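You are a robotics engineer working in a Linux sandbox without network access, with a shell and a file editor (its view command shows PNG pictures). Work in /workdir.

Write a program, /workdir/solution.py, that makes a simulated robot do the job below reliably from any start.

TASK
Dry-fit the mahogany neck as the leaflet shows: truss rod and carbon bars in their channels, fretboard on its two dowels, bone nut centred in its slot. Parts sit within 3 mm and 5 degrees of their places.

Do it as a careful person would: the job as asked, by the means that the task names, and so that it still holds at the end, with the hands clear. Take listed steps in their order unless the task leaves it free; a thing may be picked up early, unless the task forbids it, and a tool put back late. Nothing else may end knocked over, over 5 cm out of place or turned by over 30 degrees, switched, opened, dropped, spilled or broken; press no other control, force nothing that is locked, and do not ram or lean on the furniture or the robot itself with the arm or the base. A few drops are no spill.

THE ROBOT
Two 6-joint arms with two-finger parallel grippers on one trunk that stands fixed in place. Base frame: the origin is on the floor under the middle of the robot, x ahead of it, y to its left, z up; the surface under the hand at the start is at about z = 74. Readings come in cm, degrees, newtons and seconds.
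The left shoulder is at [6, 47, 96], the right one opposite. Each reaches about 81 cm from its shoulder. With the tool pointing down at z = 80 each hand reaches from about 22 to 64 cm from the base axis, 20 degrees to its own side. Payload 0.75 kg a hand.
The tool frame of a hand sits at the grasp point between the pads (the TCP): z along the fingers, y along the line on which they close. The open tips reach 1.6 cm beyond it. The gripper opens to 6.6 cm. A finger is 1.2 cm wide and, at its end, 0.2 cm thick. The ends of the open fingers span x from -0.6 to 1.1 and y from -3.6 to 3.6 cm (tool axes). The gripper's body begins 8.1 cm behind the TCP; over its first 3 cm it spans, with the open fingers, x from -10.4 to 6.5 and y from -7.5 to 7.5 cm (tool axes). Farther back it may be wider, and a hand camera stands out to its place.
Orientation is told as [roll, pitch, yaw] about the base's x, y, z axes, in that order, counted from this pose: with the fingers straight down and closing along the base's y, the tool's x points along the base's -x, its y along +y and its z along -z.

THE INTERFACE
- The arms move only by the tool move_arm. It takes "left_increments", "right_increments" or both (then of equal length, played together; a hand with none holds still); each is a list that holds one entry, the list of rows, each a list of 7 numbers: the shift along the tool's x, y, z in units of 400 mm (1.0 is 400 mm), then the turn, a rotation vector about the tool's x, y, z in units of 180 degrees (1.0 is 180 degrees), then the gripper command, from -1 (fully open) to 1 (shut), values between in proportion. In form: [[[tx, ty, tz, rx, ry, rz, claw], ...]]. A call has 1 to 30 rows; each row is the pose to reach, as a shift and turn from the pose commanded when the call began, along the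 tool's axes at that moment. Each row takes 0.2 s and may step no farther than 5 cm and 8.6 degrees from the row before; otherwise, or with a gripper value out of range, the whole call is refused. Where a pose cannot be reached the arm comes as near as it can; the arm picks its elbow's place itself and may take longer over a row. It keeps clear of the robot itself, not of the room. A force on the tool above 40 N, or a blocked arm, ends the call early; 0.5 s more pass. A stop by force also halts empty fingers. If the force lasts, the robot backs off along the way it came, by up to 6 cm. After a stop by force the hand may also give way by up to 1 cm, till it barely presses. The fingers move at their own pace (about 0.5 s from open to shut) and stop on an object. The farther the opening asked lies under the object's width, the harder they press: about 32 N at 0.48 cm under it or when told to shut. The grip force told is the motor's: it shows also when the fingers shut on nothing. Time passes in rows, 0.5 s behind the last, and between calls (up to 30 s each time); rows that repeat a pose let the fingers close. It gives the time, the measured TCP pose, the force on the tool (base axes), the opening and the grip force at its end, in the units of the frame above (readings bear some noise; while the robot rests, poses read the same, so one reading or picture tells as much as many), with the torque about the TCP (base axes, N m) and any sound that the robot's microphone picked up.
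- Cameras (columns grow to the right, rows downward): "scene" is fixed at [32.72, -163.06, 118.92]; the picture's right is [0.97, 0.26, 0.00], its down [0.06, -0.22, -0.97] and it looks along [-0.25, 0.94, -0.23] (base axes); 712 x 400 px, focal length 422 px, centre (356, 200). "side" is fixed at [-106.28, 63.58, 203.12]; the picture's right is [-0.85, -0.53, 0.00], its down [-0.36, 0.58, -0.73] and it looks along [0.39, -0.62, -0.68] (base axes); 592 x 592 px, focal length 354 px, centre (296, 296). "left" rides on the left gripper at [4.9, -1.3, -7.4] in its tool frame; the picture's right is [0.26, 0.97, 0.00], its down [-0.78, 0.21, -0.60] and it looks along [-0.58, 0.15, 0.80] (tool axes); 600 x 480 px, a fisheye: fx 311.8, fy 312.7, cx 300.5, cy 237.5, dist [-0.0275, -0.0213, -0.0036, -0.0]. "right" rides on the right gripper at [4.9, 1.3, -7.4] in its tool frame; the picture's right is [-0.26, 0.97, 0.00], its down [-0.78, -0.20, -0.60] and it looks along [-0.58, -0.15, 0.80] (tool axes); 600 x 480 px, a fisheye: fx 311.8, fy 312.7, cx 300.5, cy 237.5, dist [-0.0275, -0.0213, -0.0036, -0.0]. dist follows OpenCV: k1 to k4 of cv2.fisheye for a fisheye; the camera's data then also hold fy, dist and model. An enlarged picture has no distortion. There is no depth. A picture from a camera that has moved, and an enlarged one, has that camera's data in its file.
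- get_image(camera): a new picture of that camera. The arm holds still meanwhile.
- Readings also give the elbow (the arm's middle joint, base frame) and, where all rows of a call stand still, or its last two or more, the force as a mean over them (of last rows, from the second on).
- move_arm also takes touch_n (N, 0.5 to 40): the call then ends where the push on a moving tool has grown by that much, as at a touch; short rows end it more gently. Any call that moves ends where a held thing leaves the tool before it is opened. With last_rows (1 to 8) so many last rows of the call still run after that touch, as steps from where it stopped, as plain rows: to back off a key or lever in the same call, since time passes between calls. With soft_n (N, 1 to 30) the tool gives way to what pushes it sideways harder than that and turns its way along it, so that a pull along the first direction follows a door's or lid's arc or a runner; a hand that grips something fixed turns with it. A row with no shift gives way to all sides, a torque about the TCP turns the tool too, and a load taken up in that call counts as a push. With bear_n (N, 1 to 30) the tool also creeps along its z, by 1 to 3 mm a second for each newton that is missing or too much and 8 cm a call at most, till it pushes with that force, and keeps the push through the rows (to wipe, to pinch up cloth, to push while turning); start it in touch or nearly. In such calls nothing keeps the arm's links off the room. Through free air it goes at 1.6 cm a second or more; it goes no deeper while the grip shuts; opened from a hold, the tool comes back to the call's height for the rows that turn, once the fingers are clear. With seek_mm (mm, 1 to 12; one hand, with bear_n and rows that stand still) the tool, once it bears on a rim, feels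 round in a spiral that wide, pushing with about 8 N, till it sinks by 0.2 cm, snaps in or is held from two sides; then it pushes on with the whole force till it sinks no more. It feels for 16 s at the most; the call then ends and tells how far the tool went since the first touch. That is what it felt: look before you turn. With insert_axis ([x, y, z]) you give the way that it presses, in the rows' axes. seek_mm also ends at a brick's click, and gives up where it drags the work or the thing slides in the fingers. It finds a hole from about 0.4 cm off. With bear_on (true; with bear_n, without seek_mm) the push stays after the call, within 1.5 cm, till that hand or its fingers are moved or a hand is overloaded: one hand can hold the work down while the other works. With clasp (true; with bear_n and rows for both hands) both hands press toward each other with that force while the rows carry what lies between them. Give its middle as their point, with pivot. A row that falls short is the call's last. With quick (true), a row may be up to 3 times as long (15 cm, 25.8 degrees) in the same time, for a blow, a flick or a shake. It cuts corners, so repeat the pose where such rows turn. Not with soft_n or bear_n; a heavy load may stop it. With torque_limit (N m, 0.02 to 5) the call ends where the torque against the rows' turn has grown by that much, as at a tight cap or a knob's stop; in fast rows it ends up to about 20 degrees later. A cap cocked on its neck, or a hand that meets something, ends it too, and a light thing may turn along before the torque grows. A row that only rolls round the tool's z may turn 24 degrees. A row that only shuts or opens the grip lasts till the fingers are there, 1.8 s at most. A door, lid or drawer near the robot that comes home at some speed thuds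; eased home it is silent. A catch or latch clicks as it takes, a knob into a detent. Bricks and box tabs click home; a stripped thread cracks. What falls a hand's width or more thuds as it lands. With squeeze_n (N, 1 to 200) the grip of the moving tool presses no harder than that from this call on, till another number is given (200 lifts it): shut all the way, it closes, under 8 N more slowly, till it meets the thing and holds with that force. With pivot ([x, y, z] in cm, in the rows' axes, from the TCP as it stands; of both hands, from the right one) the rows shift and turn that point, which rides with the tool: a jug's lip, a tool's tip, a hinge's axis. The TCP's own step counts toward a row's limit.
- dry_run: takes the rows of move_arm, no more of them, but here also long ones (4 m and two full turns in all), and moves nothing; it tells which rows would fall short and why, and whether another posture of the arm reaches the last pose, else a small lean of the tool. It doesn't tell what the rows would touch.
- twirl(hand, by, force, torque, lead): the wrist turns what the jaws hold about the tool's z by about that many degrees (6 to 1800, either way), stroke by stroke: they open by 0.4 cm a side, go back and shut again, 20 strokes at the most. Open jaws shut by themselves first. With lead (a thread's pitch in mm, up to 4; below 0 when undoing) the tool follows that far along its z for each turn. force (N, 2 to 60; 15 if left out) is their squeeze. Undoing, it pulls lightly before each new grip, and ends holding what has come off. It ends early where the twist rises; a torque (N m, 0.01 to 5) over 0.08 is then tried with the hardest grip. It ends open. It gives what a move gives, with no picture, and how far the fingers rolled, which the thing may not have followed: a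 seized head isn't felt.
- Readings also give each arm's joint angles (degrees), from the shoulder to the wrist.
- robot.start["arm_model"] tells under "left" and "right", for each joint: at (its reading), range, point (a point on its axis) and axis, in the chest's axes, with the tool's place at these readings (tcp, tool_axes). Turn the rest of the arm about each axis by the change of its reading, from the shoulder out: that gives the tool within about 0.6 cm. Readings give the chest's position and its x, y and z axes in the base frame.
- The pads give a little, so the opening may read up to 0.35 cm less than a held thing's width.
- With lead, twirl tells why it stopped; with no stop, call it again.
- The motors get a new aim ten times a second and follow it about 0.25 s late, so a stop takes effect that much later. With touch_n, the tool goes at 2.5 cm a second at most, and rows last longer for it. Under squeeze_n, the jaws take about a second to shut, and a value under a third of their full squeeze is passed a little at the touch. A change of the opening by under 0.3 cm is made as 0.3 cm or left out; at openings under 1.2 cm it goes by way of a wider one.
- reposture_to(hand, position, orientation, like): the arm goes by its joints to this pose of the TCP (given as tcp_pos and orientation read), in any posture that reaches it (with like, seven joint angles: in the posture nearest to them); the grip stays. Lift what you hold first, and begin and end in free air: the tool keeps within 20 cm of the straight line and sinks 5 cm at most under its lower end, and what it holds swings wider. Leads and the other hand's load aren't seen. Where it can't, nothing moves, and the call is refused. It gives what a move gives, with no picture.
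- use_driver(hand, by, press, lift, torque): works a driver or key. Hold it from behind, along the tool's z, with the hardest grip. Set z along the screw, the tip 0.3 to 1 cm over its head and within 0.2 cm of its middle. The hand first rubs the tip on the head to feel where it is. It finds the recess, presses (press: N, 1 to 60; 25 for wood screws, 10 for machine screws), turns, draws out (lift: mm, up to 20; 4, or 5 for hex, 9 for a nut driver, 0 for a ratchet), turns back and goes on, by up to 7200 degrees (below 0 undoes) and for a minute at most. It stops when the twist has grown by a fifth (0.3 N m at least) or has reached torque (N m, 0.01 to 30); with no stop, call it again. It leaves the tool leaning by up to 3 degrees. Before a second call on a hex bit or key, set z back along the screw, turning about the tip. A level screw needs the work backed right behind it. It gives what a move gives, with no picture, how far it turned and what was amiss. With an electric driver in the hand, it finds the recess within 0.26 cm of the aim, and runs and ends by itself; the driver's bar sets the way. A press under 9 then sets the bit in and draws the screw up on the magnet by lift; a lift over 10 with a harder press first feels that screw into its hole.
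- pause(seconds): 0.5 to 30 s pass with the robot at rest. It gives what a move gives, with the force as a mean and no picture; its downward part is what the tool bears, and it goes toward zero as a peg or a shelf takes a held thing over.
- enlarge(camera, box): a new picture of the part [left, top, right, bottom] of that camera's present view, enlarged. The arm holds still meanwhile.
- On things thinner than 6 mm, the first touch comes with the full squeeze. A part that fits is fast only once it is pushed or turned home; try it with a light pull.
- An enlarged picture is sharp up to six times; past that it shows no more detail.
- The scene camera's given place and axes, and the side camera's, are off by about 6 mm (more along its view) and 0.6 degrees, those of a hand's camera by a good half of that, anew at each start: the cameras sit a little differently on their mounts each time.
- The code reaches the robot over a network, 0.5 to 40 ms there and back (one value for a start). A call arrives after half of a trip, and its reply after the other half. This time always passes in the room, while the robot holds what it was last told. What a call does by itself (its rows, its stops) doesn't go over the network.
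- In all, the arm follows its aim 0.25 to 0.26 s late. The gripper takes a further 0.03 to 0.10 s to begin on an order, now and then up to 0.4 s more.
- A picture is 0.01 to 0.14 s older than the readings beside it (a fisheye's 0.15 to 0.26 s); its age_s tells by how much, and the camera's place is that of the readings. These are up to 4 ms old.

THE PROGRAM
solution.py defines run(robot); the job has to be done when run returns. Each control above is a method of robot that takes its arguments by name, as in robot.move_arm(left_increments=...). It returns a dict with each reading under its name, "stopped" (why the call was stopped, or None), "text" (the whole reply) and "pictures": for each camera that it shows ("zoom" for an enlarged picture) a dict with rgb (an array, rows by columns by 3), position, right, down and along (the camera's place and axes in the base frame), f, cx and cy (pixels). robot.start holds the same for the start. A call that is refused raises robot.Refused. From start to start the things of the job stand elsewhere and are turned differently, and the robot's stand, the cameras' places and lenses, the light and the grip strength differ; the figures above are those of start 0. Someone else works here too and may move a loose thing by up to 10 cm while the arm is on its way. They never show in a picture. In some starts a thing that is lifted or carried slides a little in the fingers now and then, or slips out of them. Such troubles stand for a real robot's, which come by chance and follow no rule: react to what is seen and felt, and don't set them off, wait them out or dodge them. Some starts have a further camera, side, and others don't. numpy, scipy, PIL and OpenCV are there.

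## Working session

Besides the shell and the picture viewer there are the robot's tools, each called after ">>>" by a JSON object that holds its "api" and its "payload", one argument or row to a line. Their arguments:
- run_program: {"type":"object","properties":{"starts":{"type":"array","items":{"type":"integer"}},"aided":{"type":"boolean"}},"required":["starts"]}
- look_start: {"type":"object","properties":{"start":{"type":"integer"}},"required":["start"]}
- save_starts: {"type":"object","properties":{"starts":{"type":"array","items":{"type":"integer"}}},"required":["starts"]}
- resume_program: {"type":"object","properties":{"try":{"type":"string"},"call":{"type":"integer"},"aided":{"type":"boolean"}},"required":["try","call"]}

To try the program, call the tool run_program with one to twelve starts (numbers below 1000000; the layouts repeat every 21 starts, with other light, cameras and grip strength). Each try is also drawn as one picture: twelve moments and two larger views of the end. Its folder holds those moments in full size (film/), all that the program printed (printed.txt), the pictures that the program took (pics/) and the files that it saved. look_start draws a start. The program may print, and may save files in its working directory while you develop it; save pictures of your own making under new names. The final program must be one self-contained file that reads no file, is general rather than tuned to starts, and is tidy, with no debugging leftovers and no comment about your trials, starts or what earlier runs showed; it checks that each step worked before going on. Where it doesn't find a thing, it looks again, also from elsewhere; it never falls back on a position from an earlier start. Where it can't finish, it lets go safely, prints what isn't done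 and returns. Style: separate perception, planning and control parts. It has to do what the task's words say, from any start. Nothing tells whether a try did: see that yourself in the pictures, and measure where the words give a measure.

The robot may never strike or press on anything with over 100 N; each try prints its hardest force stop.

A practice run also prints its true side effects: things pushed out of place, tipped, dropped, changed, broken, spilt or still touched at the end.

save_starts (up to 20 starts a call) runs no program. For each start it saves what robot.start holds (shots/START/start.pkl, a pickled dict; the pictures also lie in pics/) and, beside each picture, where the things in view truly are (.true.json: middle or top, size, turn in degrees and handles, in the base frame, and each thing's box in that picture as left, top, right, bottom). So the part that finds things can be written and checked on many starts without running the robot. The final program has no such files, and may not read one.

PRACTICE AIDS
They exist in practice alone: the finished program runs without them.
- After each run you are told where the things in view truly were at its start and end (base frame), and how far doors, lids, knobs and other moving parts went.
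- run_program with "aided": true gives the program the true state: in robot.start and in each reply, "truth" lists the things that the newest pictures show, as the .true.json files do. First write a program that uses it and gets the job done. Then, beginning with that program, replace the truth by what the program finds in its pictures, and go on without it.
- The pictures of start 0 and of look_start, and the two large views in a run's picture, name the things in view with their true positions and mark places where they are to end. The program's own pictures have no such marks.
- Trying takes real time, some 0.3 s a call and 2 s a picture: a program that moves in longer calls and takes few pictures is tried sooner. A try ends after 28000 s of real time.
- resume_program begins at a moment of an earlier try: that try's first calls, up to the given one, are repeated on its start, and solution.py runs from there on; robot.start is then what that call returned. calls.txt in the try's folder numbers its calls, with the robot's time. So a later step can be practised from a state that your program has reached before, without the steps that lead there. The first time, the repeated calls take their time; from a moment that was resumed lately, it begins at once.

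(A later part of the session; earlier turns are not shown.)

```bash
cd /workdir && cat src/25_parts*.py src/60_control*.py
```

```text
# ======================================================================================================
# The parts: where each belongs, how it can lie, and how it can be gripped
# ======================================================================================================
POINTING_DOWN = np.array([[0, 1, 0], [1, 0, 0], [0, 0, -1.0]])
GRASP = np.dtype([("tool", float, (4, 4)), ("width", float), ("cost", float)])


def signed(*values):
    return (0, *values, *np.negative(values))


def pinches(shape, headings, depth, pitches, offsets=(0,), rolls=(0,), corner=1.0, cost=0.0, lever=1.0, tipping=False):
    """Grasps from above, in the part's frame.

    The pads close along x turned by the heading. A point of the tips' edge, from their middle (corner 0)
    to their lower corner (1), lies so deep under the part's top and so far along y from its centre.
    If the part tips between rolled pads, they are centred on it as it then stands.
    """
    table = np.array(list(itertools.product(headings, pitches, rolls, offsets)), float)
    heading, pitch, roll = table[:, :3].T * DEG
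    rotation = turn(heading, Z) @ POINTING_DOWN @ turn(roll, X) @ turn(pitch, Y)
    centres, solid = table[:, 3:] * Y, shape.solids[0]
    slopes = rotation[..., 1] * (1, 1, 0) @ solid.planes[:, :3].T
    width = 2 * (-solid.heights(centres) / np.maximum(slopes, 1e-6)).min(axis=1)
    edge = TIP - np.outer(np.clip(rotation[:, 2, 0] * 4, -1, 1), X) * corner * np.ptp(TIP_X) / 2
    height = shape.size[2] / 2 - depth - width / 2 * abs(np.sin(roll)) * (not tipping)
    centres = centres - tipping * (shape.size[2] - depth) * rotation[:, 2:, 1] * rotation[..., 1] * (1, 1, 0)
    grasps = np.zeros(len(table), GRASP)
    grasps["tool"] = pose(centres + np.outer(height, Z) - dot(rotation, edge[:, None]), rotation)
    grasps["width"] = width
    grasps["cost"] = cost + pitch ** 2 + (roll / 0.14) ** 2 + (table[:, 3] / lever) ** 2
    return grasps[grasps["width"] < FULL_OPENING - 0.35]


def lying_pinches(shape, headings, depth):
    """Grasps from above for a small part that has fallen over."""
    fallen = pose(rotation=shape.stances[1][0])
    grasps = pinches(Shape(shape.solids_at(fallen), shape.edges), headings, depth, signed(15, 30, 42, 52), rolls=signed(4))
    grasps["tool"] = inverse(fallen) @ grasps["tool"]
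    return grasps


@dataclass(eq=False)
class Kind:
    """A kind of part.

    It sinks by `seat` into its goal, and gets in if its marks are within their slack. It is offered leaning by
    `lean` degrees and short of its stop by `backoff`; the stop lies `onward`, or else at the end that goes in first.
    If it has flat sides, the pads turn it flush with them, and it may go in rolled by one of its `cants`.
    It is rocked `across` its groove, or in circles if it has none. It is pushed with up to `firmness` newtons, and
    counts as seated within its tolerance. If a transfer costs more than its ease, it is better moved to another
    place first; its rough grasps are good only for that.
    """
    name: str
    shape: Shape
    goals: list
    seat: float
    marks: list
    slack: list
    grasps: np.ndarray
    symmetries: np.ndarray
    yaws: np.ndarray
    tilts: np.ndarray
    lean: float = 0.0
    backoff: float = 0.0
    onward: np.ndarray = None
    cants: tuple = (0,)
    across: tuple = (1, 0, 0)
    firmness: float = 16.0
    tolerance: tuple = (0.3, 0.3)
    ease: float = 4.0
    rough_grasps: tuple = ()

    @property
    def long(self):
        return bool(self.shape.size.max() > 10)

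    @property
    def doubt(self):
        """How far off a guess of its pose may be."""
        return spread(0.3, 1.0 if self.long else 5.0)

    @property
    def looseness(self):
        """How far off a guess of its pose in the fingers may be, in the tool's axes."""
        return spread((0.3, 0.08, 0.3), (2, 4, 2)) if self.long else spread((0.15, 0.04, 0.15), (1, 10, 1))

    @property
    def slips(self):
        """Twists in the tool frame by which it may have slid between the pads, the smallest first."""
        steps = (signed(0.7, 1.4), signed(1.5, 3, 5, 8)) if self.long else (signed(0.5), signed(12, 25, 40))
        twists = [np.array([along, 0, 0, 0, pitch * DEG, yaw * DEG])
                  for along, pitch, yaw in itertools.product(*steps, signed(2, 4) if self is BOARD_KIND else (0,))]
        return sorted(twists, key=lambda twist: abs(twist[0]) + abs(twist[3:]).sum() * self.shape.size.max() / 2)[1:]


def part_kinds():
    """The parts in the leaflet's order."""
    pitches, alone, slight = signed(10, 20, 30, 38, 45, 50), pose()[None], np.arange(-4, 4.1, 0.5)
    rod = Kind("truss rod", ROD, [pose((0, ROD_CHANNEL_END - 21.4, NECK_TOP - 0.45))], 0.9,
               [(0, -18.4, -0.45), (0, 21.4, -0.45)], [(0.025, 0.08, 0.08), (0.1, 0.1, 0.25)],
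               pinches(ROD, (0, 180), 0.48, pitches, signed(1, 2, 3), signed(4, 8), lever=2.5, tipping=True),
               alone, np.arange(360), slight, lean=2.5, backoff=0.4, onward=Y, cants=signed(4, 8), tolerance=(0.25, 0.25))
    bar = Kind("carbon bar", BAR, [pose((x, np.mean(BAR_CHANNEL_Y), NECK_TOP - 0.3)) for x in (BAR_CHANNEL_X, -BAR_CHANNEL_X)],
               0.6, [(0, -18, -0.3), (0, 18, -0.3)], [(0.025, 0.08, 0.08), (0.1, 0.1, 0.25)],
               pinches(BAR, (0, 180), 0.32, pitches, signed(2, 4, 6, 8, 10), signed(4, 8), lever=8, tipping=True),
               alone, np.arange(-90, 90), slight, lean=2.5, backoff=0.3, cants=signed(4, 8))
    rolled = pose(rotation=np.concatenate([turn(np.arange(0, 360, 10) * DEG, Z) @ end for end in (UPRIGHT, UPSIDE_DOWN)]))
    dowel = Kind("dowel", DOWEL, [pose((*hole, NECK_TOP - 0.3)) for hole in DOWEL_HOLES], 1.2,
                 [(0, 0, -0.9), (0, 0, 0.9)], [(0.03, 0.03, 0.12), (0.07, 0.07, 0.12)],
                 np.concatenate([pinches(DOWEL, [0], 0.6, signed(10, 20, 30, 38, 45, 50, 55), corner=0.5),
                                 pinches(DOWEL, [0], 0.35, (-50, -45, -40, 40, 45, 50), corner=-0.4, cost=1.5)]),
                 rolled, np.arange(0, 180, 20), np.zeros(1), across=(0, 0, 0), firmness=32,
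                 rough_grasps=[lying_pinches(DOWEL, [0], 0.46)])
    board = Kind("fretboard", BOARD, [pose((0, BOARD_Y, NECK_TOP + 0.3))], 0.6,
                 [*((x, y - BOARD_Y, -0.3) for x, y in DOWEL_HOLES), (-2.5, 0, -0.3)],
                 [(0.03, 0.03, 0.08), (0.08, 0.08, 0.25), (0.2, 0.2, 0.15)],
                 pinches(BOARD, (0, 180), 0.5, pitches, signed(1, 2, 3), signed(3, 5), lever=2.5),
                 alone, np.arange(360), np.zeros(1), lean=1.3, across=(0, 0, 0), ease=2.5,
                 rough_grasps=[pinches(BOARD, (0, 180), min(1.3, 1.7 - 6 * np.sin(roll * DEG)), signed(10, 20, 30),
                                       signed(4, 7, 10, 17) if roll < 9 else signed(3, 6, 9), (roll, -roll), lever=12)
                               for roll in (1, 4, 6, 8, 10, 11.5, 13)])
    turned = pose(rotation=np.array([UPRIGHT, HALF_TURN, UPSIDE_DOWN, HALF_TURN @ UPSIDE_DOWN]))
    nut = Kind("nut", NUT, [pose((0, np.mean(NUT_SLOT), NECK_TOP + 0.3), turn(np.pi / 2, Z))], 0.3,
               [(0, -2.15, -0.6), (0, 2.15, -0.6), (0, 0, 0.6)], [(0.08, 0.035, 0.08)] * 2 + [(0.15, 0.06, 0.1)],
               np.concatenate([pinches(NUT, [0], 0.28, (*pitches, 54, -54), signed(0.8, 1.5), signed(4, 8, 12), lever=2, tipping=True),
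                               pinches(NUT, [0], 0.28, (-54, -50, 50, 54), (-1.5, 1.5), (-16.5, 16.5), lever=2, tipping=True),
                               pinches(NUT, [90], 0.35, pitches, corner=0.6, cost=1.5),
                               pinches(NUT, [90], 0.4, (-50, -45, -40, 40, 45, 50), corner=-0.62, cost=4)]),
               turned, np.arange(0, 180, 5), np.arange(-40, 41, 5), backoff=0.2, onward=-Y, cants=signed(4, 8, 12, 16.5),
               across=(0, 1, 0), firmness=4, tolerance=(0.2, 0.3), rough_grasps=[lying_pinches(NUT, (0, 90), 0.38)])
    return rod, bar, dowel, board, nut


KINDS = ROD_KIND, BAR_KIND, DOWEL_KIND, BOARD_KIND, NUT_KIND = part_kinds()
BOARD_BY_ITS_HEEL = replace(BOARD_KIND, rough_grasps=(), grasps=pinches(
    BOARD, (0, 180), 0.5, signed(10, 20, 30, 38), (-21, -21.6, -22.2), signed(6, 8, 10, 11.5, 13), lever=12))


@dataclass(eq=False)
class Part:
    """One part, with its pose as far as known, its earlier one while it is looked for, and its goal once it is seated.

    While it is held: its pose in the tool frame, its width between the pads, and where it was taken from.
    Its trials count how often it was found in its seat after a setback. It is to be gripped higher than usual by its lift.
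    """
    kind: Kind
    place: np.ndarray = None
    goal: np.ndarray = None
    hold: np.ndarray = None
    width: float = None
    home: np.ndarray = None
    earlier: np.ndarray = None
    trials: int = 0
    lift: float = 0.0

    @property
    def shape(self):
        return self.kind.shape

    @property
    def fallen(self):
        return not self.kind.long and abs(self.place[2, 2]) < 0.5

    @property
    def overhang(self):
        """How far its far end may droop while it is held off its middle."""
        return 0.15 * max(0.0, abs(point(inverse(self.hold), TIP) @ self.shape.axis) - 3) * (self.kind is BOARD_KIND)

    def nearest(self, goal):
        """Of the poses that are equivalent to a goal, the one that is most like its own."""
        goals = goal @ self.kind.symmetries
        return goals[norm(twist_between(self.place, goals, origin(goal))[:, 3:]).argmin()]

    def engages(self, goal):
        """Tells whether it is partly in its seat, and so should be pressed rather than taken out.

        A dowel is never taken out again: when it sticks, the neck comes up with it.
        """
        offsets = carry(self.place, self.kind.marks) - carry(goal, self.kind.marks)
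        sunk = offsets[:, 2].min() < self.kind.seat - 0.12 and abs(offsets[:, :2]).max() < 0.45
        return sunk and (self.trials == 0 or self.kind is DOWEL_KIND)


def toppled(goal):
    """Poses in which a dowel may lie beside its hole."""
    return [pose(origin(goal) + 0.6 * (Z + heading @ X), heading @ turn(np.pi / 2, Y)) for heading in turn(np.arange(0, 360, 30) * DEG, Z)]


def nut_is_askew(offsets):
    """Tells from its marks' offsets whether the nut leans away from the fretboard, or stands on the far rim of its slot."""
    foot = offsets[:2].mean(axis=0)
    return offsets[2, 1] - foot[1] > 0.13 or offsets[:2, 1].max() > (0.15 if foot[2] > 0.18 else 0.3)
# ======================================================================================================
# Control: moves a hand in spite of its soft, sticky joints, and takes its pictures
# ======================================================================================================
class Hand:
    """One arm with its gripper and camera. Each joint has some play from friction, a sag, and a stiffness in N cm."""
    PLAY = np.array([0.22, 0.75, 0.4, 0.2, 0.12, 0.25]) * DEG
    SAG = np.array([0, -0.55, 0.2, 0, -0.2, 0]) * DEG
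    STIFFNESS = np.array([10, 28, 23, 3, 11, 2]) * 1000.0

    def __init__(self, robot, side):
        start = robot.start
        self.robot, self.side = robot, side
        self.linkage = Linkage(start["arm_model"][side], np.array(start["chest position"]))
        self.calibration = Calibration(self.linkage, np.eye(4))
        self.read(start)
        self.command = self.linkage.forward(self.q)
        self.claw = -1.0
        self.bias, self.adrift, self.stopped = self.SAG, False, False
        self.held, self.busy, self.partner = None, False, None
        self.told_mount = inverse(self.command) @ View(start["pictures"][side]).reported
        self.mount = self.told_mount

    def read(self, reply):
        """Takes the joint angles from a reply, refined by its finer reading of the pose."""
        side = self.side
        self.angles = list(reply[f"{side}_joint angles"])
        q = np.array(self.angles)[JOINTS] * DEG * self.linkage.signs
        turned = Rotation.from_euler("xyz", reply[f"{side}_orientation"], degrees=True).as_matrix()
        told, tool = pose(reply[f"{side}_tcp_pos"], turned @ np.diag([-1.0, 1, -1])), self.linkage.forward(q)
        weights = 1 / spread(0.008, 0.04)
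        slopes = np.vstack([self.linkage.jacobian(q) * weights[:, None], np.eye(6) * weights[-1]])
        misses = np.r_[twist_between(tool, told, origin(tool)) * weights, np.zeros(6)]
        self.q = q + np.linalg.lstsq(slopes, misses, rcond=None)[0]
        self.opening, self.squeeze = reply[f"{side}_grip_width"], reply[f"{side}_grasp_force"]

    @property
    def tool(self):
        return self.calibration.tool(self.q)

    def send(self, commands, claws=None, **limit):
        """Plays commanded poses (base frame), with rows put in where a step would be too long.

        A stop is a setback, unless a limit on the force is given.
        """
        rows, last = [], self.command
        for command, claw in zip(commands, [self.claw] * len(commands) if claws is None else claws):
            rows += [(step, claw) for step in between(last, command, 4.5, 8 * DEG)]
            last = command
        for first in range(0, len(rows), 30):
            poses, grips = zip(*rows[first:first + 30])
            steps = inverse(self.command) @ np.array(poses)
            table = np.column_stack([origin(steps) / 40, rotvec(steps[:, :3, :3]) / np.pi, grips])
            reply = self.robot.move_arm(**{f"{self.side}_increments": [table.tolist()]}, **limit)
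            self.command, self.claw = poses[-1], grips[-1]
            self.read(reply)
            self.partner.read(reply)
            halt = reply["stopped"] or next((key for key in reply if "out of reach" in key), None)
            if halt:
                self.note("halt", self, reply)
                self.command, self.adrift, self.stopped = self.linkage.forward(self.q), True, True
                if limit:
                    return
                raise Trouble(f"the {self.side} arm stopped: {halt}")

    def follow(self, path, free=True):
        """Moves through joint readings, leading each joint by its sag and its friction."""
        commands, last, heading = [], self.q, np.zeros(6)
        for q in path:
            heading = np.clip(heading + (q - last) / (0.15 * DEG), -1, 1)
            commands.append(q + self.bias + heading * self.PLAY)
            last = q
        self.send(self.linkage.forward(np.array(commands)))
        if free and self.adrift:
            self.command, self.adrift = self.linkage.forward(commands[-1] + self.q - path[-1]), False
        elif free:
            self.bias = self.bias + np.clip(path[-1] - self.q, -DEG, DEG) * 0.7

    def start_afresh(self, q):
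        """Goes to a posture close by, with the fingers down, by an absolute order: a stop leaves the commanded pose in doubt."""
        command = self.linkage.forward(q)
        with suppress(self.robot.Refused):
            self.read(self.robot.reposture_to(hand=self.side, position=origin(command).tolist(), orientation=[0, 0, 0],
                                              like=self.angles))
            self.command, self.bias, self.adrift, self.stopped = command, self.SAG, False, False

    def glide(self, goal, step=1.5, pivot=None, free=True):
        """Moves the tool in a straight line."""
        self.follow(self.calibration.joints(between(self.tool, goal, step, 4 * DEG, pivot)), free)

    def rise(self, height, up=Z):
        """Draws the tool back in a straight line, slowly at first, as far as the arm can follow."""
        steps = np.minimum(np.cumsum(np.minimum(0.15 * 2.0 ** np.arange(16), 1.5)), height)
        path = self.calibration.joints(shifted(self.tool, np.outer(np.unique(steps), up)))
        self.follow(path, free=False)

    def nudge(self, shifts, **limit):
        """Plays plain shifts from the present command; unlike turns, they leave the wrist's joints at rest."""
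        self.send(shifted(self.command, np.array(shifts) @ self.calibration.mounting()[:3, :3]), **limit)

    def slide(self, shift):
        """Nudges the tool on till it has truly moved by a small shift."""
        goal, way = origin(self.tool) + shift, unit(shift)
        for _ in range(6):
            rest = (goal - origin(self.tool)) @ way
            if rest < 0.06:
                return
            self.nudge(np.outer((0.5, 1), min(rest, 0.25) * way))

    def push(self, depth, force):
        """Goes straight down, by no more than the depth, till it pushes with the force."""
        self.nudge(np.outer(np.linspace(0, depth, 26)[1:], -Z), touch_n=force)

    def sink(self, spot, depth, across, sway, most, gate=0.0):
        """Wiggles a spot of the tool down from free air by a depth, and returns how far it got.

        While it sticks, the push grows up to the most, but only once it has sunk past the gate. Soft joints would turn
        a plain shift into a slanting push, so each one is led by as much as it gives under a straight one.
        """
        axes, linkage = self.calibration.mounting()[:3, :3], self.linkage
        lever = (spot - origin(self.tool)) @ axes
        give = linkage.jacobian(self.q).T @ np.r_[-Z, np.cross(lever, -Z)] / self.STIFFNESS
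        local, aim, force = point(inverse(self.tool), spot), self.command, 0.0
        self.nudge(np.outer(np.arange(1, 6) * 0.1, -Z))
        sunk = spot[2] - point(self.tool, local)[2]
        while sunk < depth - 0.1 and force <= (most if sunk > gate else 3):
            loaded = linkage.forward(linkage.inverse(shifted(aim, -sunk * Z)) + force * give)
            self.send(shifted(loaded, wiggle(across, min(0.3, depth - sunk + 0.05), sway) @ axes), touch_n=40)
            before, sunk = sunk, spot[2] - point(self.tool, local)[2]
            self.note("sank", force, point(self.tool, local) - spot)
            force += (sunk < before + 0.06 or sunk <= gate) * (3 + 0.3 * force)
        self.send([shifted(aim, -sunk * Z)] * 2)
        return sunk

    def settle(self, marks, targets, slack, up=Z, tries=36, first=1):
        """Lands again and again in the same way, correcting its aim ever less, till points of the tool meet their targets."""
        back = self.calibration.mounting()[:3, :3].T
        aside = back.T @ np.cross(Z, unit(origin(self.command) - self.linkage.shoulder))
        path = np.array([rise * up - off * aside for rise, off in
                         ((1.2, 0.1), (2.4, 0.6), (2.4, 0.6), (1.6, 0.3), (0.8, 0), (0.4, 0), (0.2, 0), (0, 0))])
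        last = np.zeros(6)
        for attempt in range(tries):
            tool = self.tool
            misses = (targets - carry(tool, marks)) / slack
            self.note("land", attempt, misses * slack)
            if attempt >= first and abs(misses).max() < 1 + 0.07 * attempt:
                return
            slopes = point_slopes(carry(tool, marks) - origin(tool)) / np.ravel(slack)[:, None]
            damping = np.diag(spread(1.0, 0.25) ** -2)
            twist = np.linalg.solve(slopes.T @ slopes + damping, slopes.T @ misses.ravel())
            far = abs(misses * slack).max() > 0.7 and (slopes @ twist) @ (slopes @ last) > 0
            twist = last = twist * (1 if attempt < 2 or far else max(0.3, 1 / attempt))
            aim = twisted(self.command, (twist.reshape(2, 3) @ back.T).ravel(), origin(self.command))
            self.send(shifted(aim, path @ back.T))
        raise Trouble(f"the {self.side} hand does not come to its place")

    def note(self, *what):
        pass

    def rest(self):
        self.send([self.command] * 2)

    def grip(self, opening):
        claw = float(np.clip(1 - 2 * opening / FULL_OPENING, -1, 1))
        if claw != self.claw:
            self.send([self.command] * 4, [claw] * 4)

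    def picture(self, box=None):
        """A view, placed by the calibration; with a box, an enlarged one."""
        reply = self.robot.enlarge(camera=self.side, box=box) if box else self.robot.get_image(camera=self.side)
        view = View(reply["pictures"]["zoom" if box else self.side])
        view.q = self.q = self.linkage.inverse(view.reported @ inverse(self.told_mount))
        view.fingers = [solid.at(inverse(self.mount)) for solid in finger_solids(self.opening)]
        view.place = self.calibration.tool(view.q) @ self.mount
        return view

    def zoom(self, wide, spot, radius):
        """Enlarges the part of the wide view that shows so many cm around a spot."""
        half = float(np.clip(radius * wide.focal / norm(spot - wide.eye), 50, 150))
        centre = np.clip(wide.pixels(spot), half, (wide.width - half, wide.height - half))
        return self.picture([*map(float, centre - half), *map(float, centre + half)])
```

```bash
cd /workdir && grep -vE '^\s+land|  look|  cand' runs/042_start110/out.txt | awk '/plan fretboard/{f=1} f' | cut -c1-250 | head -50
```

```text
[202 c723 1669s] plan fretboard right cost 3.3 tip [-0.02 -9.53 -0.88] z [0.1 0.34 -0.93] y [0.99 0 0.1] q [8 68 35 20 69 92] [14 27 119 39 29 68] to (-14.77 -5.91 1.90) y-2.8
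[206 c738 1690s] measure fretboard sup 0.93/2760 x 0.93/1678 (9.96 -6.53 1.61) y-5.7 p-0.0 r0.5 d [0.02 -0.04 -0.13][-0.2 0.2 -0.3] w 6.56 T[9.9 -6.5 1.7] y-6 t0
[207 c750 1702s] gripped 5.29 24N
[208 c752 1706s] HALT right row 9 (right hand): the held thing left the tool; the commanded pose is now the meas [1.8, 1.7, 0.4] [] tip [-5.76 -15.59 7.87]
Setback: the right arm stopped: stopped in row 9 (right hand): the held thing left the tool; the commanded pose is now the measured one.
[228 c850 1821s] found fretboard None
[232 c861 1855s] inspect nut sup 0.97/315 x 0.87/62 (-10.35 4.61 1.51) y173.3 p-25.6 r0.5 d  w 6.56 T[-10.3 4.6 1.5] y-6 t26
[233 c861 1855s] found nut (-10.35 4.61 1.51) y173.3 p-25.6 r0.5
Setback: the fretboard was not found.
[253 c954 1952s] found fretboard None
[257 c965 1979s] inspect nut sup 0.98/312 x 0.89/61 (-10.35 4.63 1.52) y173.3 p-25.5 r0.7 d  w 6.56 T[-10.3 4.6 1.5] y-6 t26
[258 c965 1979s] found nut (-10.35 4.63 1.52) y173.3 p-25.5 r0.7
Setback: the fretboard was not found.
[278 c1060 2080s] found fretboard None
[282 c1070 2108s] inspect nut sup 0.98/318 x 0.89/62 (-10.36 4.60 1.53) y173.3 p-25.6 r0.5 d  w 6.56 T[-10.3 4.6 1.5] y-6 t26
[283 c1070 2108s] found nut (-10.36 4.60 1.53) y173.3 p-25.6 r0.5
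Setback: the fretboard was not found.
[301 c1165 2206s] found fretboard (3.83 -7.20 3.21) y-14.6 p-2.6 r1.8
[305 c1176 2230s] inspect nut sup 0.98/317 x 0.89/62 (-10.35 4.63 1.51) y173.3 p-25.5 r0.4 d  w 6.56 T[-10.3 4.6 1.5] y-6 t26
[306 c1176 2230s] found nut (-10.35 4.63 1.51) y173.3 p-25.5 r0.4
[307 c1176 2230s] plan fretboard right cost 1.8 tip [0 -1.53 -0.03] z [0 0.34 -0.94] y [1 0 0] q [16 58 50 17 67 111] [15 51 65 22 63 91] to (0.00 -8.54 3.40) y-0.0
[311 c1193 2247s] measure fretboard sup 0.53/2379 x 0.48/1476 (3.76 -7.22 3.07) y-14.5 p-3.3 r4.3 d [-0.07 -0.02 -0.14][0 2.6 0] w 6.16 T[3.8 -7.2 3.1] y-14 t12
[312 c1207 2261s] gripped 5.05 24N
[316 c1221 2276s] measure fretboard sup 0.82/1661 x 0.76/987 (-0.24 -8.77 5.58) y-0.1 p-1.9 r7.5 d [-0.09 -0.03 0.02][-0.4 7.2 -0.1] w 5.05 T[-0.2 -8.7 5.6] y0 t8
[320 c1238 2295s] measure fretboard sup 0.85/1529 x 0.79/909 (-0.03 -8.49 4.68) y0.0 p-1.0 r-0.4 d [0.03 0 0.06][0.1 0.7 -0.1] w 5.05 T[0 -8.5 4.6] y0 t1
[321 c1248 2311s] hover [0.01 0.02 0.12] [-0.01 0.02 0.11] [0 0.02 0.08]
[325 c1260 2332s] measure fretboard sup 0.84/1507 x 0.77/906 (-0.10 -8.50 3.87) y0.2 p0.7 r1.5 d [-0.01 0.01 -0.03][2.1 2.1 0] w 5.05 T[0 -8.5 3.8] y0 t2
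[326 c1260 2332s] OFFSETS [-0.2 0.04 0.72] [-0.03 0.05 0.17] [-0.11 0.03 0.54]
[330 c1272 2354s] measure fretboard sup 0.85/1551 x 0.79/917 (0.08 -8.57 3.86) y0.0 p0.7 r1.8 d [0.02 -0.04 -0.02][-0.2 0.3 -0.1] w 5.05 T[0.1 -8.5 3.8] y0 t2
[331 c1272 2354s] OFFSETS [0.06 -0.03 0.69] [0.08 -0.02 0.17] [0.08 -0.03 0.54]
[335 c1284 2378s] measure fretboard sup 0.82/1318 x 0.74/741 (0.07 -8.55 3.82) y-0.1 p0.8 r1.4 d [0 0.01 -0.03][0 -0.3 0] w 5.05 T[0.1 -8.5 3.8] y0 t2
[336 c1284 2378s] OFFSETS [0.08 -0.01 0.7] [0.04 0 0.1] [0.06 0 0.48]
[340 c1296 2400s] measure fretboard sup 0.82/1296 x 0.74/727 (0.06 -8.55 3.83) y-0.1 p0.8 r1.4 d [-0.01 -0.01 0][-0.1 0 0] w 5.05 T[0.1 -8.5 3.8] y0 t2
[341 c1296 2400s] OFFSETS [0.07 -0.01 0.7] [0.04 -0.01 0.12] [0.05 -0.01 0.49]
[342 c1296 2400s] OFFSETS [0.07 -0.01 0.7] [0.04 -0.01 0.12] [0.05 -0.01 0.49]
[346 c1315 2424s] measure fretboard sup 0.84/1479 x 0.78/911 (-0.24 -8.54 4.71) y-0.2 p-1.1 r-0.9 d [0.01 -0.01 0.03][0.2 0.4 0] w 5.05 T[-0.2 -8.5 4.7] y0 t2
[347 c1319 2431s] hover [-0.02 0 0.19] [0.05 0 0.31] [0.02 -0.01 0.17]
[351 c1331 2452s] measure fretboard sup 0.81/1496 x 0.75/914 (-0.17 -8.29 4.04) y0.7 p0.1 r-1.2 d [-0.03 -0.01 0.05][1.5 0.1 0.3] w 5.05 T[-0.1 -8.2 4] y1 t2
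[352 c1331 2452s] OFFSETS [-0.41 0.26 0.7] [0.08 0.26 0.64] [-0.16 0.22 0.59]
[353 c1331 2452s] OFFSETS [-0.41 0.26 0.7] [0.08 0.26 0.64] [-0.16 0.22 0.59]
[357 c1350 2475s] measure fretboard sup 0.84/1472 x 0.78/912 (-0.31 -8.52 4.59) y-0.1 p-0.8 r-1.6 d [0.01 -0.01 0][0.4 0.1 0] w 5.05 T[-0.3 -8.5 4.5] y0 t2
[358 c1358 2487s] hover [0.2 -0.09 0.24] [0.23 -0.08 0.27] [0.22 -0.09 0.14]
[359 c1359 2490s] HALT right row 11 (right hand): the held thing left the tool; the commanded pose is now the mea [-10.0, -3.4, 10.5] [] tip [-0.74 -9.97 4.01]
Setback: the right arm stopped: stopped in row 11 (right hand): the held thing left the tool; the commanded pose is now the measured one.
[379 c1456 2592s] found fretboard None
[383 c1466 2617s] inspect nut sup 0.97/316 x 0.87/62 (-10.34 4.61 1.49) y173.4 p-25.7 r0.1 d  w 6.59 T[-10.3 4.6 1.5] y-6 t26
[384 c1466 2617s] found nut (-10.34 4.61 1.49) y173.4 p-25.7 r0.1
Setback: the fretboard was not found.
Not fitted: fretboard, nut.
[384 c1469 2620s] END
```

View /workdir/runs/042_start110/film.png

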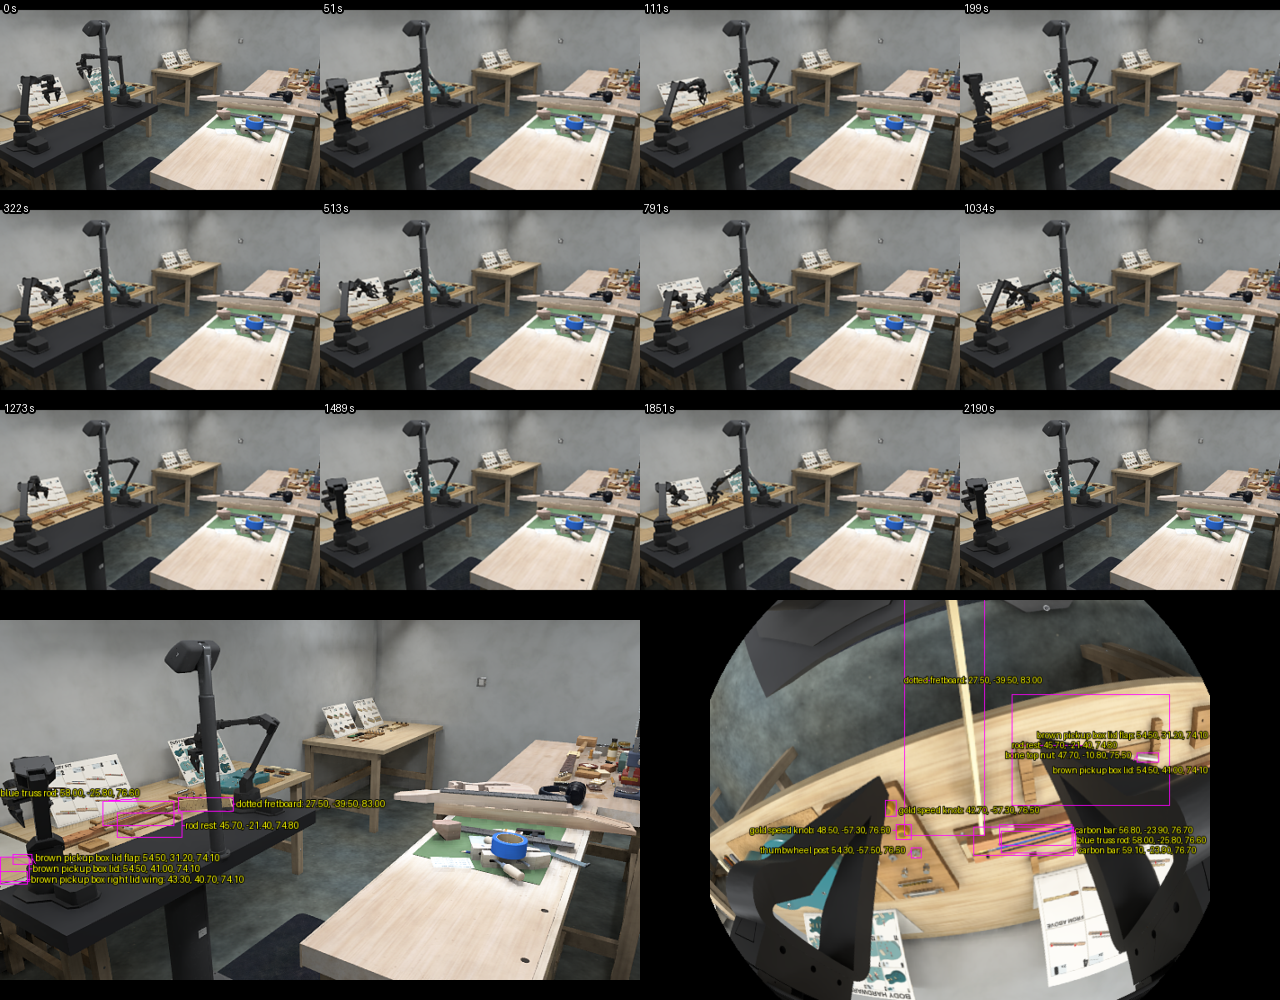

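```bash
cd /workdir && sed -n '1357,1385p' runs/042_start110/calls.txt | cut -c1-220; ls runs/042_start110/pics | wc -l;  ls runs/042_start110/pics | tail -5; sed -n '750,765p' runs/042_start110/calls.txt | cut -c1-220
```

```text
1357 2034.3 s move_arm
1358 2036.5 s move_arm
1359 2039.2 s move_arm
1360 2040.1 s move_arm
1361 2041.6 s move_arm
1362 2047.2 s move_arm
1363 2048.0 s reposture_to
1364 2049.7 s move_arm
1365 2050.4 s move_arm
1366 2056.5 s move_arm
1367 2057.4 s move_arm
1368 2062.4 s move_arm
1369 2063.3 s move_arm
1370 2063.3 s get_image
1371 2064.7 s move_arm
1372 2065.7 s move_arm
1373 2065.7 s get_image
1374 2065.7 s enlarge
1375 2065.7 s enlarge
1376 2068.7 s move_arm
1377 2069.6 s move_arm
1378 2069.6 s get_image
1379 2069.7 s enlarge
1380 2069.7 s enlarge
1381 2073.0 s move_arm
1382 2073.9 s move_arm
1383 2073.9 s get_image
1384 2074.0 s enlarge
1385 2074.0 s enlarge
1302
995_zoom.png
996_zoom.json
996_zoom.png
999_left.json
999_left.png
750 1181.5 s move_arm
751 1183.0 s move_arm
752 1186.0 s move_arm
753 1186.9 s move_arm
754 1187.6 s move_arm
755 1192.5 s move_arm
756 1193.3 s reposture_to
757 1195.0 s move_arm
758 1195.7 s move_arm
759 1202.3 s move_arm
760 1203.2 s move_arm
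761 1208.1 s move_arm
762 1209.0 s move_arm
763 1209.1 s get_image
764 1210.5 s move_arm
765 1211.4 s move_arm
```

```bash
cd /workdir && grep -n -A14 'c1359' runs/042_start110/out.txt | cut -c1-220 | head -40; grep -E 'cand fretboard' runs/042_start110/out.txt | cut -c1-200
```

```text
392:[359 c1359 2490s] HALT right row 11 (right hand): the held thing left the tool; the commanded pose is now the mea [-10.0, -3.4, 10.5] [] tip [-0.74 -9.97 4.01]
393-Setback: the right arm stopped: stopped in row 11 (right hand): the held thing left the tool; the commanded pose is now the measured one.
394-[360 c1375 2512s]   look right n3 sup 0.99/382 x 1.00/40 d [ 0.02  0.01  0.05  0.01  0.09 -0.01] [0.18] eye [ -1. -26.  26.]
395-[361 c1380 2516s]   look right n3 sup 1.00/136 x 1.00/10 d [-0.05 -0.02 -0.06 -0.01 -0.13  0.02] [0.18] eye [-12. -19.  25.]
396-[362 c1385 2520s]   look right n3 sup 0.97/98 x 0.00/0 d [-0.09  0.04  0.13 -0.1  -0.14 -0.03] [0.18] eye [-7. -8. 25.]
397-[363 c1390 2525s]   look right n3 sup 0.95/255 x 0.86/22 d [ 0.01 -0.05 -0.1  -0.08 -0.11 -0.06] [0.18] eye [-18. -26.  26.]
398-[364 c1395 2530s]   look right n3 sup 0.99/264 x 0.90/10 d [-0.02  0.07  0.01 -0.14 -0.   -0.03] [0.18] eye [-9.  1. 26.]
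399-[365 c1400 2535s]   look right n3 sup 0.76/348 x 0.75/4 d [-0.13 -0.07  0.18 -0.02 -0.56  0.01] [0.18] eye [ 7. -6. 26.]
400-[366 c1405 2538s]   look right n3 sup 0.83/257 x 1.00/22 d [-0.19 -0.03  0.1   0.29 -0.49  0.07] [0.18] eye [  6. -18.  26.]
401-[367 c1410 2542s]   look right n3 sup 0.83/317 x 1.00/9 d [-0.16  0.02  0.15  0.25 -0.55  0.03] [0.18] eye [ 5. -8. 25.]
402-[368 c1420 2553s]   look left n3 sup 0.98/502 x 0.99/98 d [-0.03  0.02  0.01 -0.04 -0.09  0.02] [0.18] eye [-1. 26. 27.]
403-[369 c1426 2559s]   look left n3 sup 1.00/50 x 1.00/6 d [ 0.01 -0.07  0.16  0.01  0.1  -0.03] [0.18] eye [-12.  19.  25.]
404-[370 c1431 2562s]   look left n3 sup 1.00/122 x 1.00/8 d [0.07 0.02 0.07 0.03 0.1  0.06] [0.19] eye [-14.  11.  28.]
405-[371 c1436 2567s]   look left n3 sup 0.97/372 x 0.96/69 d [ 0.04  0.03  0.   -0.04  0.06  0.03] [0.18] eye [-18.  26.  25.]
406-[372 c1441 2571s]   look left n3 sup 1.00/218 x 1.00/6 d [ 0.   -0.1  -0.07 -0.03 -0.19 -0.08] [0.17] eye [-11.  12.  22.]
[ 26 c119 318s]   cand fretboard 1.87 q0.91/2537 (11.47 -6.51 1.64) y-0.0 p0.0 r1.0
[225 c850 1821s]   cand fretboard 1.06 q0.49/2961 (3.85 -7.17 3.45) y-14.7 p-1.6 r0.9
[226 c850 1821s]   cand fretboard 0.73 q0.30/3024 (3.79 -7.35 3.60) y-14.7 p-0.9 r0.1
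[227 c850 1821s]   cand fretboard 0.51 q0.24/2876 (2.14 -6.82 3.80) y-8.2 p-0.8 r0.3
[250 c954 1952s]   cand fretboard 1.25 q0.57/2811 (3.82 -7.23 3.27) y-14.6 p-2.4 r1.4
[251 c954 1952s]   cand fretboard 0.68 q0.33/2783 (3.87 -7.00 3.26) y-14.7 p-1.4 r0.5
[252 c954 1952s]   cand fretboard 0.52 q0.21/2802 (2.14 -6.88 3.83) y-8.1 p-0.6 r0.2
[275 c1060 2080s]   cand fretboard 1.09 q0.52/2830 (3.84 -7.21 3.32) y-14.6 p-2.0 r1.1
[276 c1060 2080s]   cand fretboard 1.05 q0.49/2750 (3.86 -7.19 3.34) y-14.6 p-1.6 r0.8
[277 c1060 2080s]   cand fretboard 0.51 q0.22/2723 (2.12 -6.91 3.51) y-8.0 p-0.9 r0.1
[300 c1165 2206s]   cand fretboard 1.27 q0.62/2950 (3.83 -7.20 3.21) y-14.6 p-2.6 r1.8
[376 c1456 2592s]   cand fretboard 0.31 q0.10/2483 (-15.16 -15.14 3.07) y58.6 p-0.1 r0.1
[377 c1456 2592s]   cand fretboard 0.30 q0.08/2646 (-12.09 -0.36 3.13) y53.2 p0.1 r-0.0
[378 c1456 2592s]   cand fretboard 0.27 q0.10/2376 (-15.76 -12.54 3.19) y62.8 p0.0 r0.0
```

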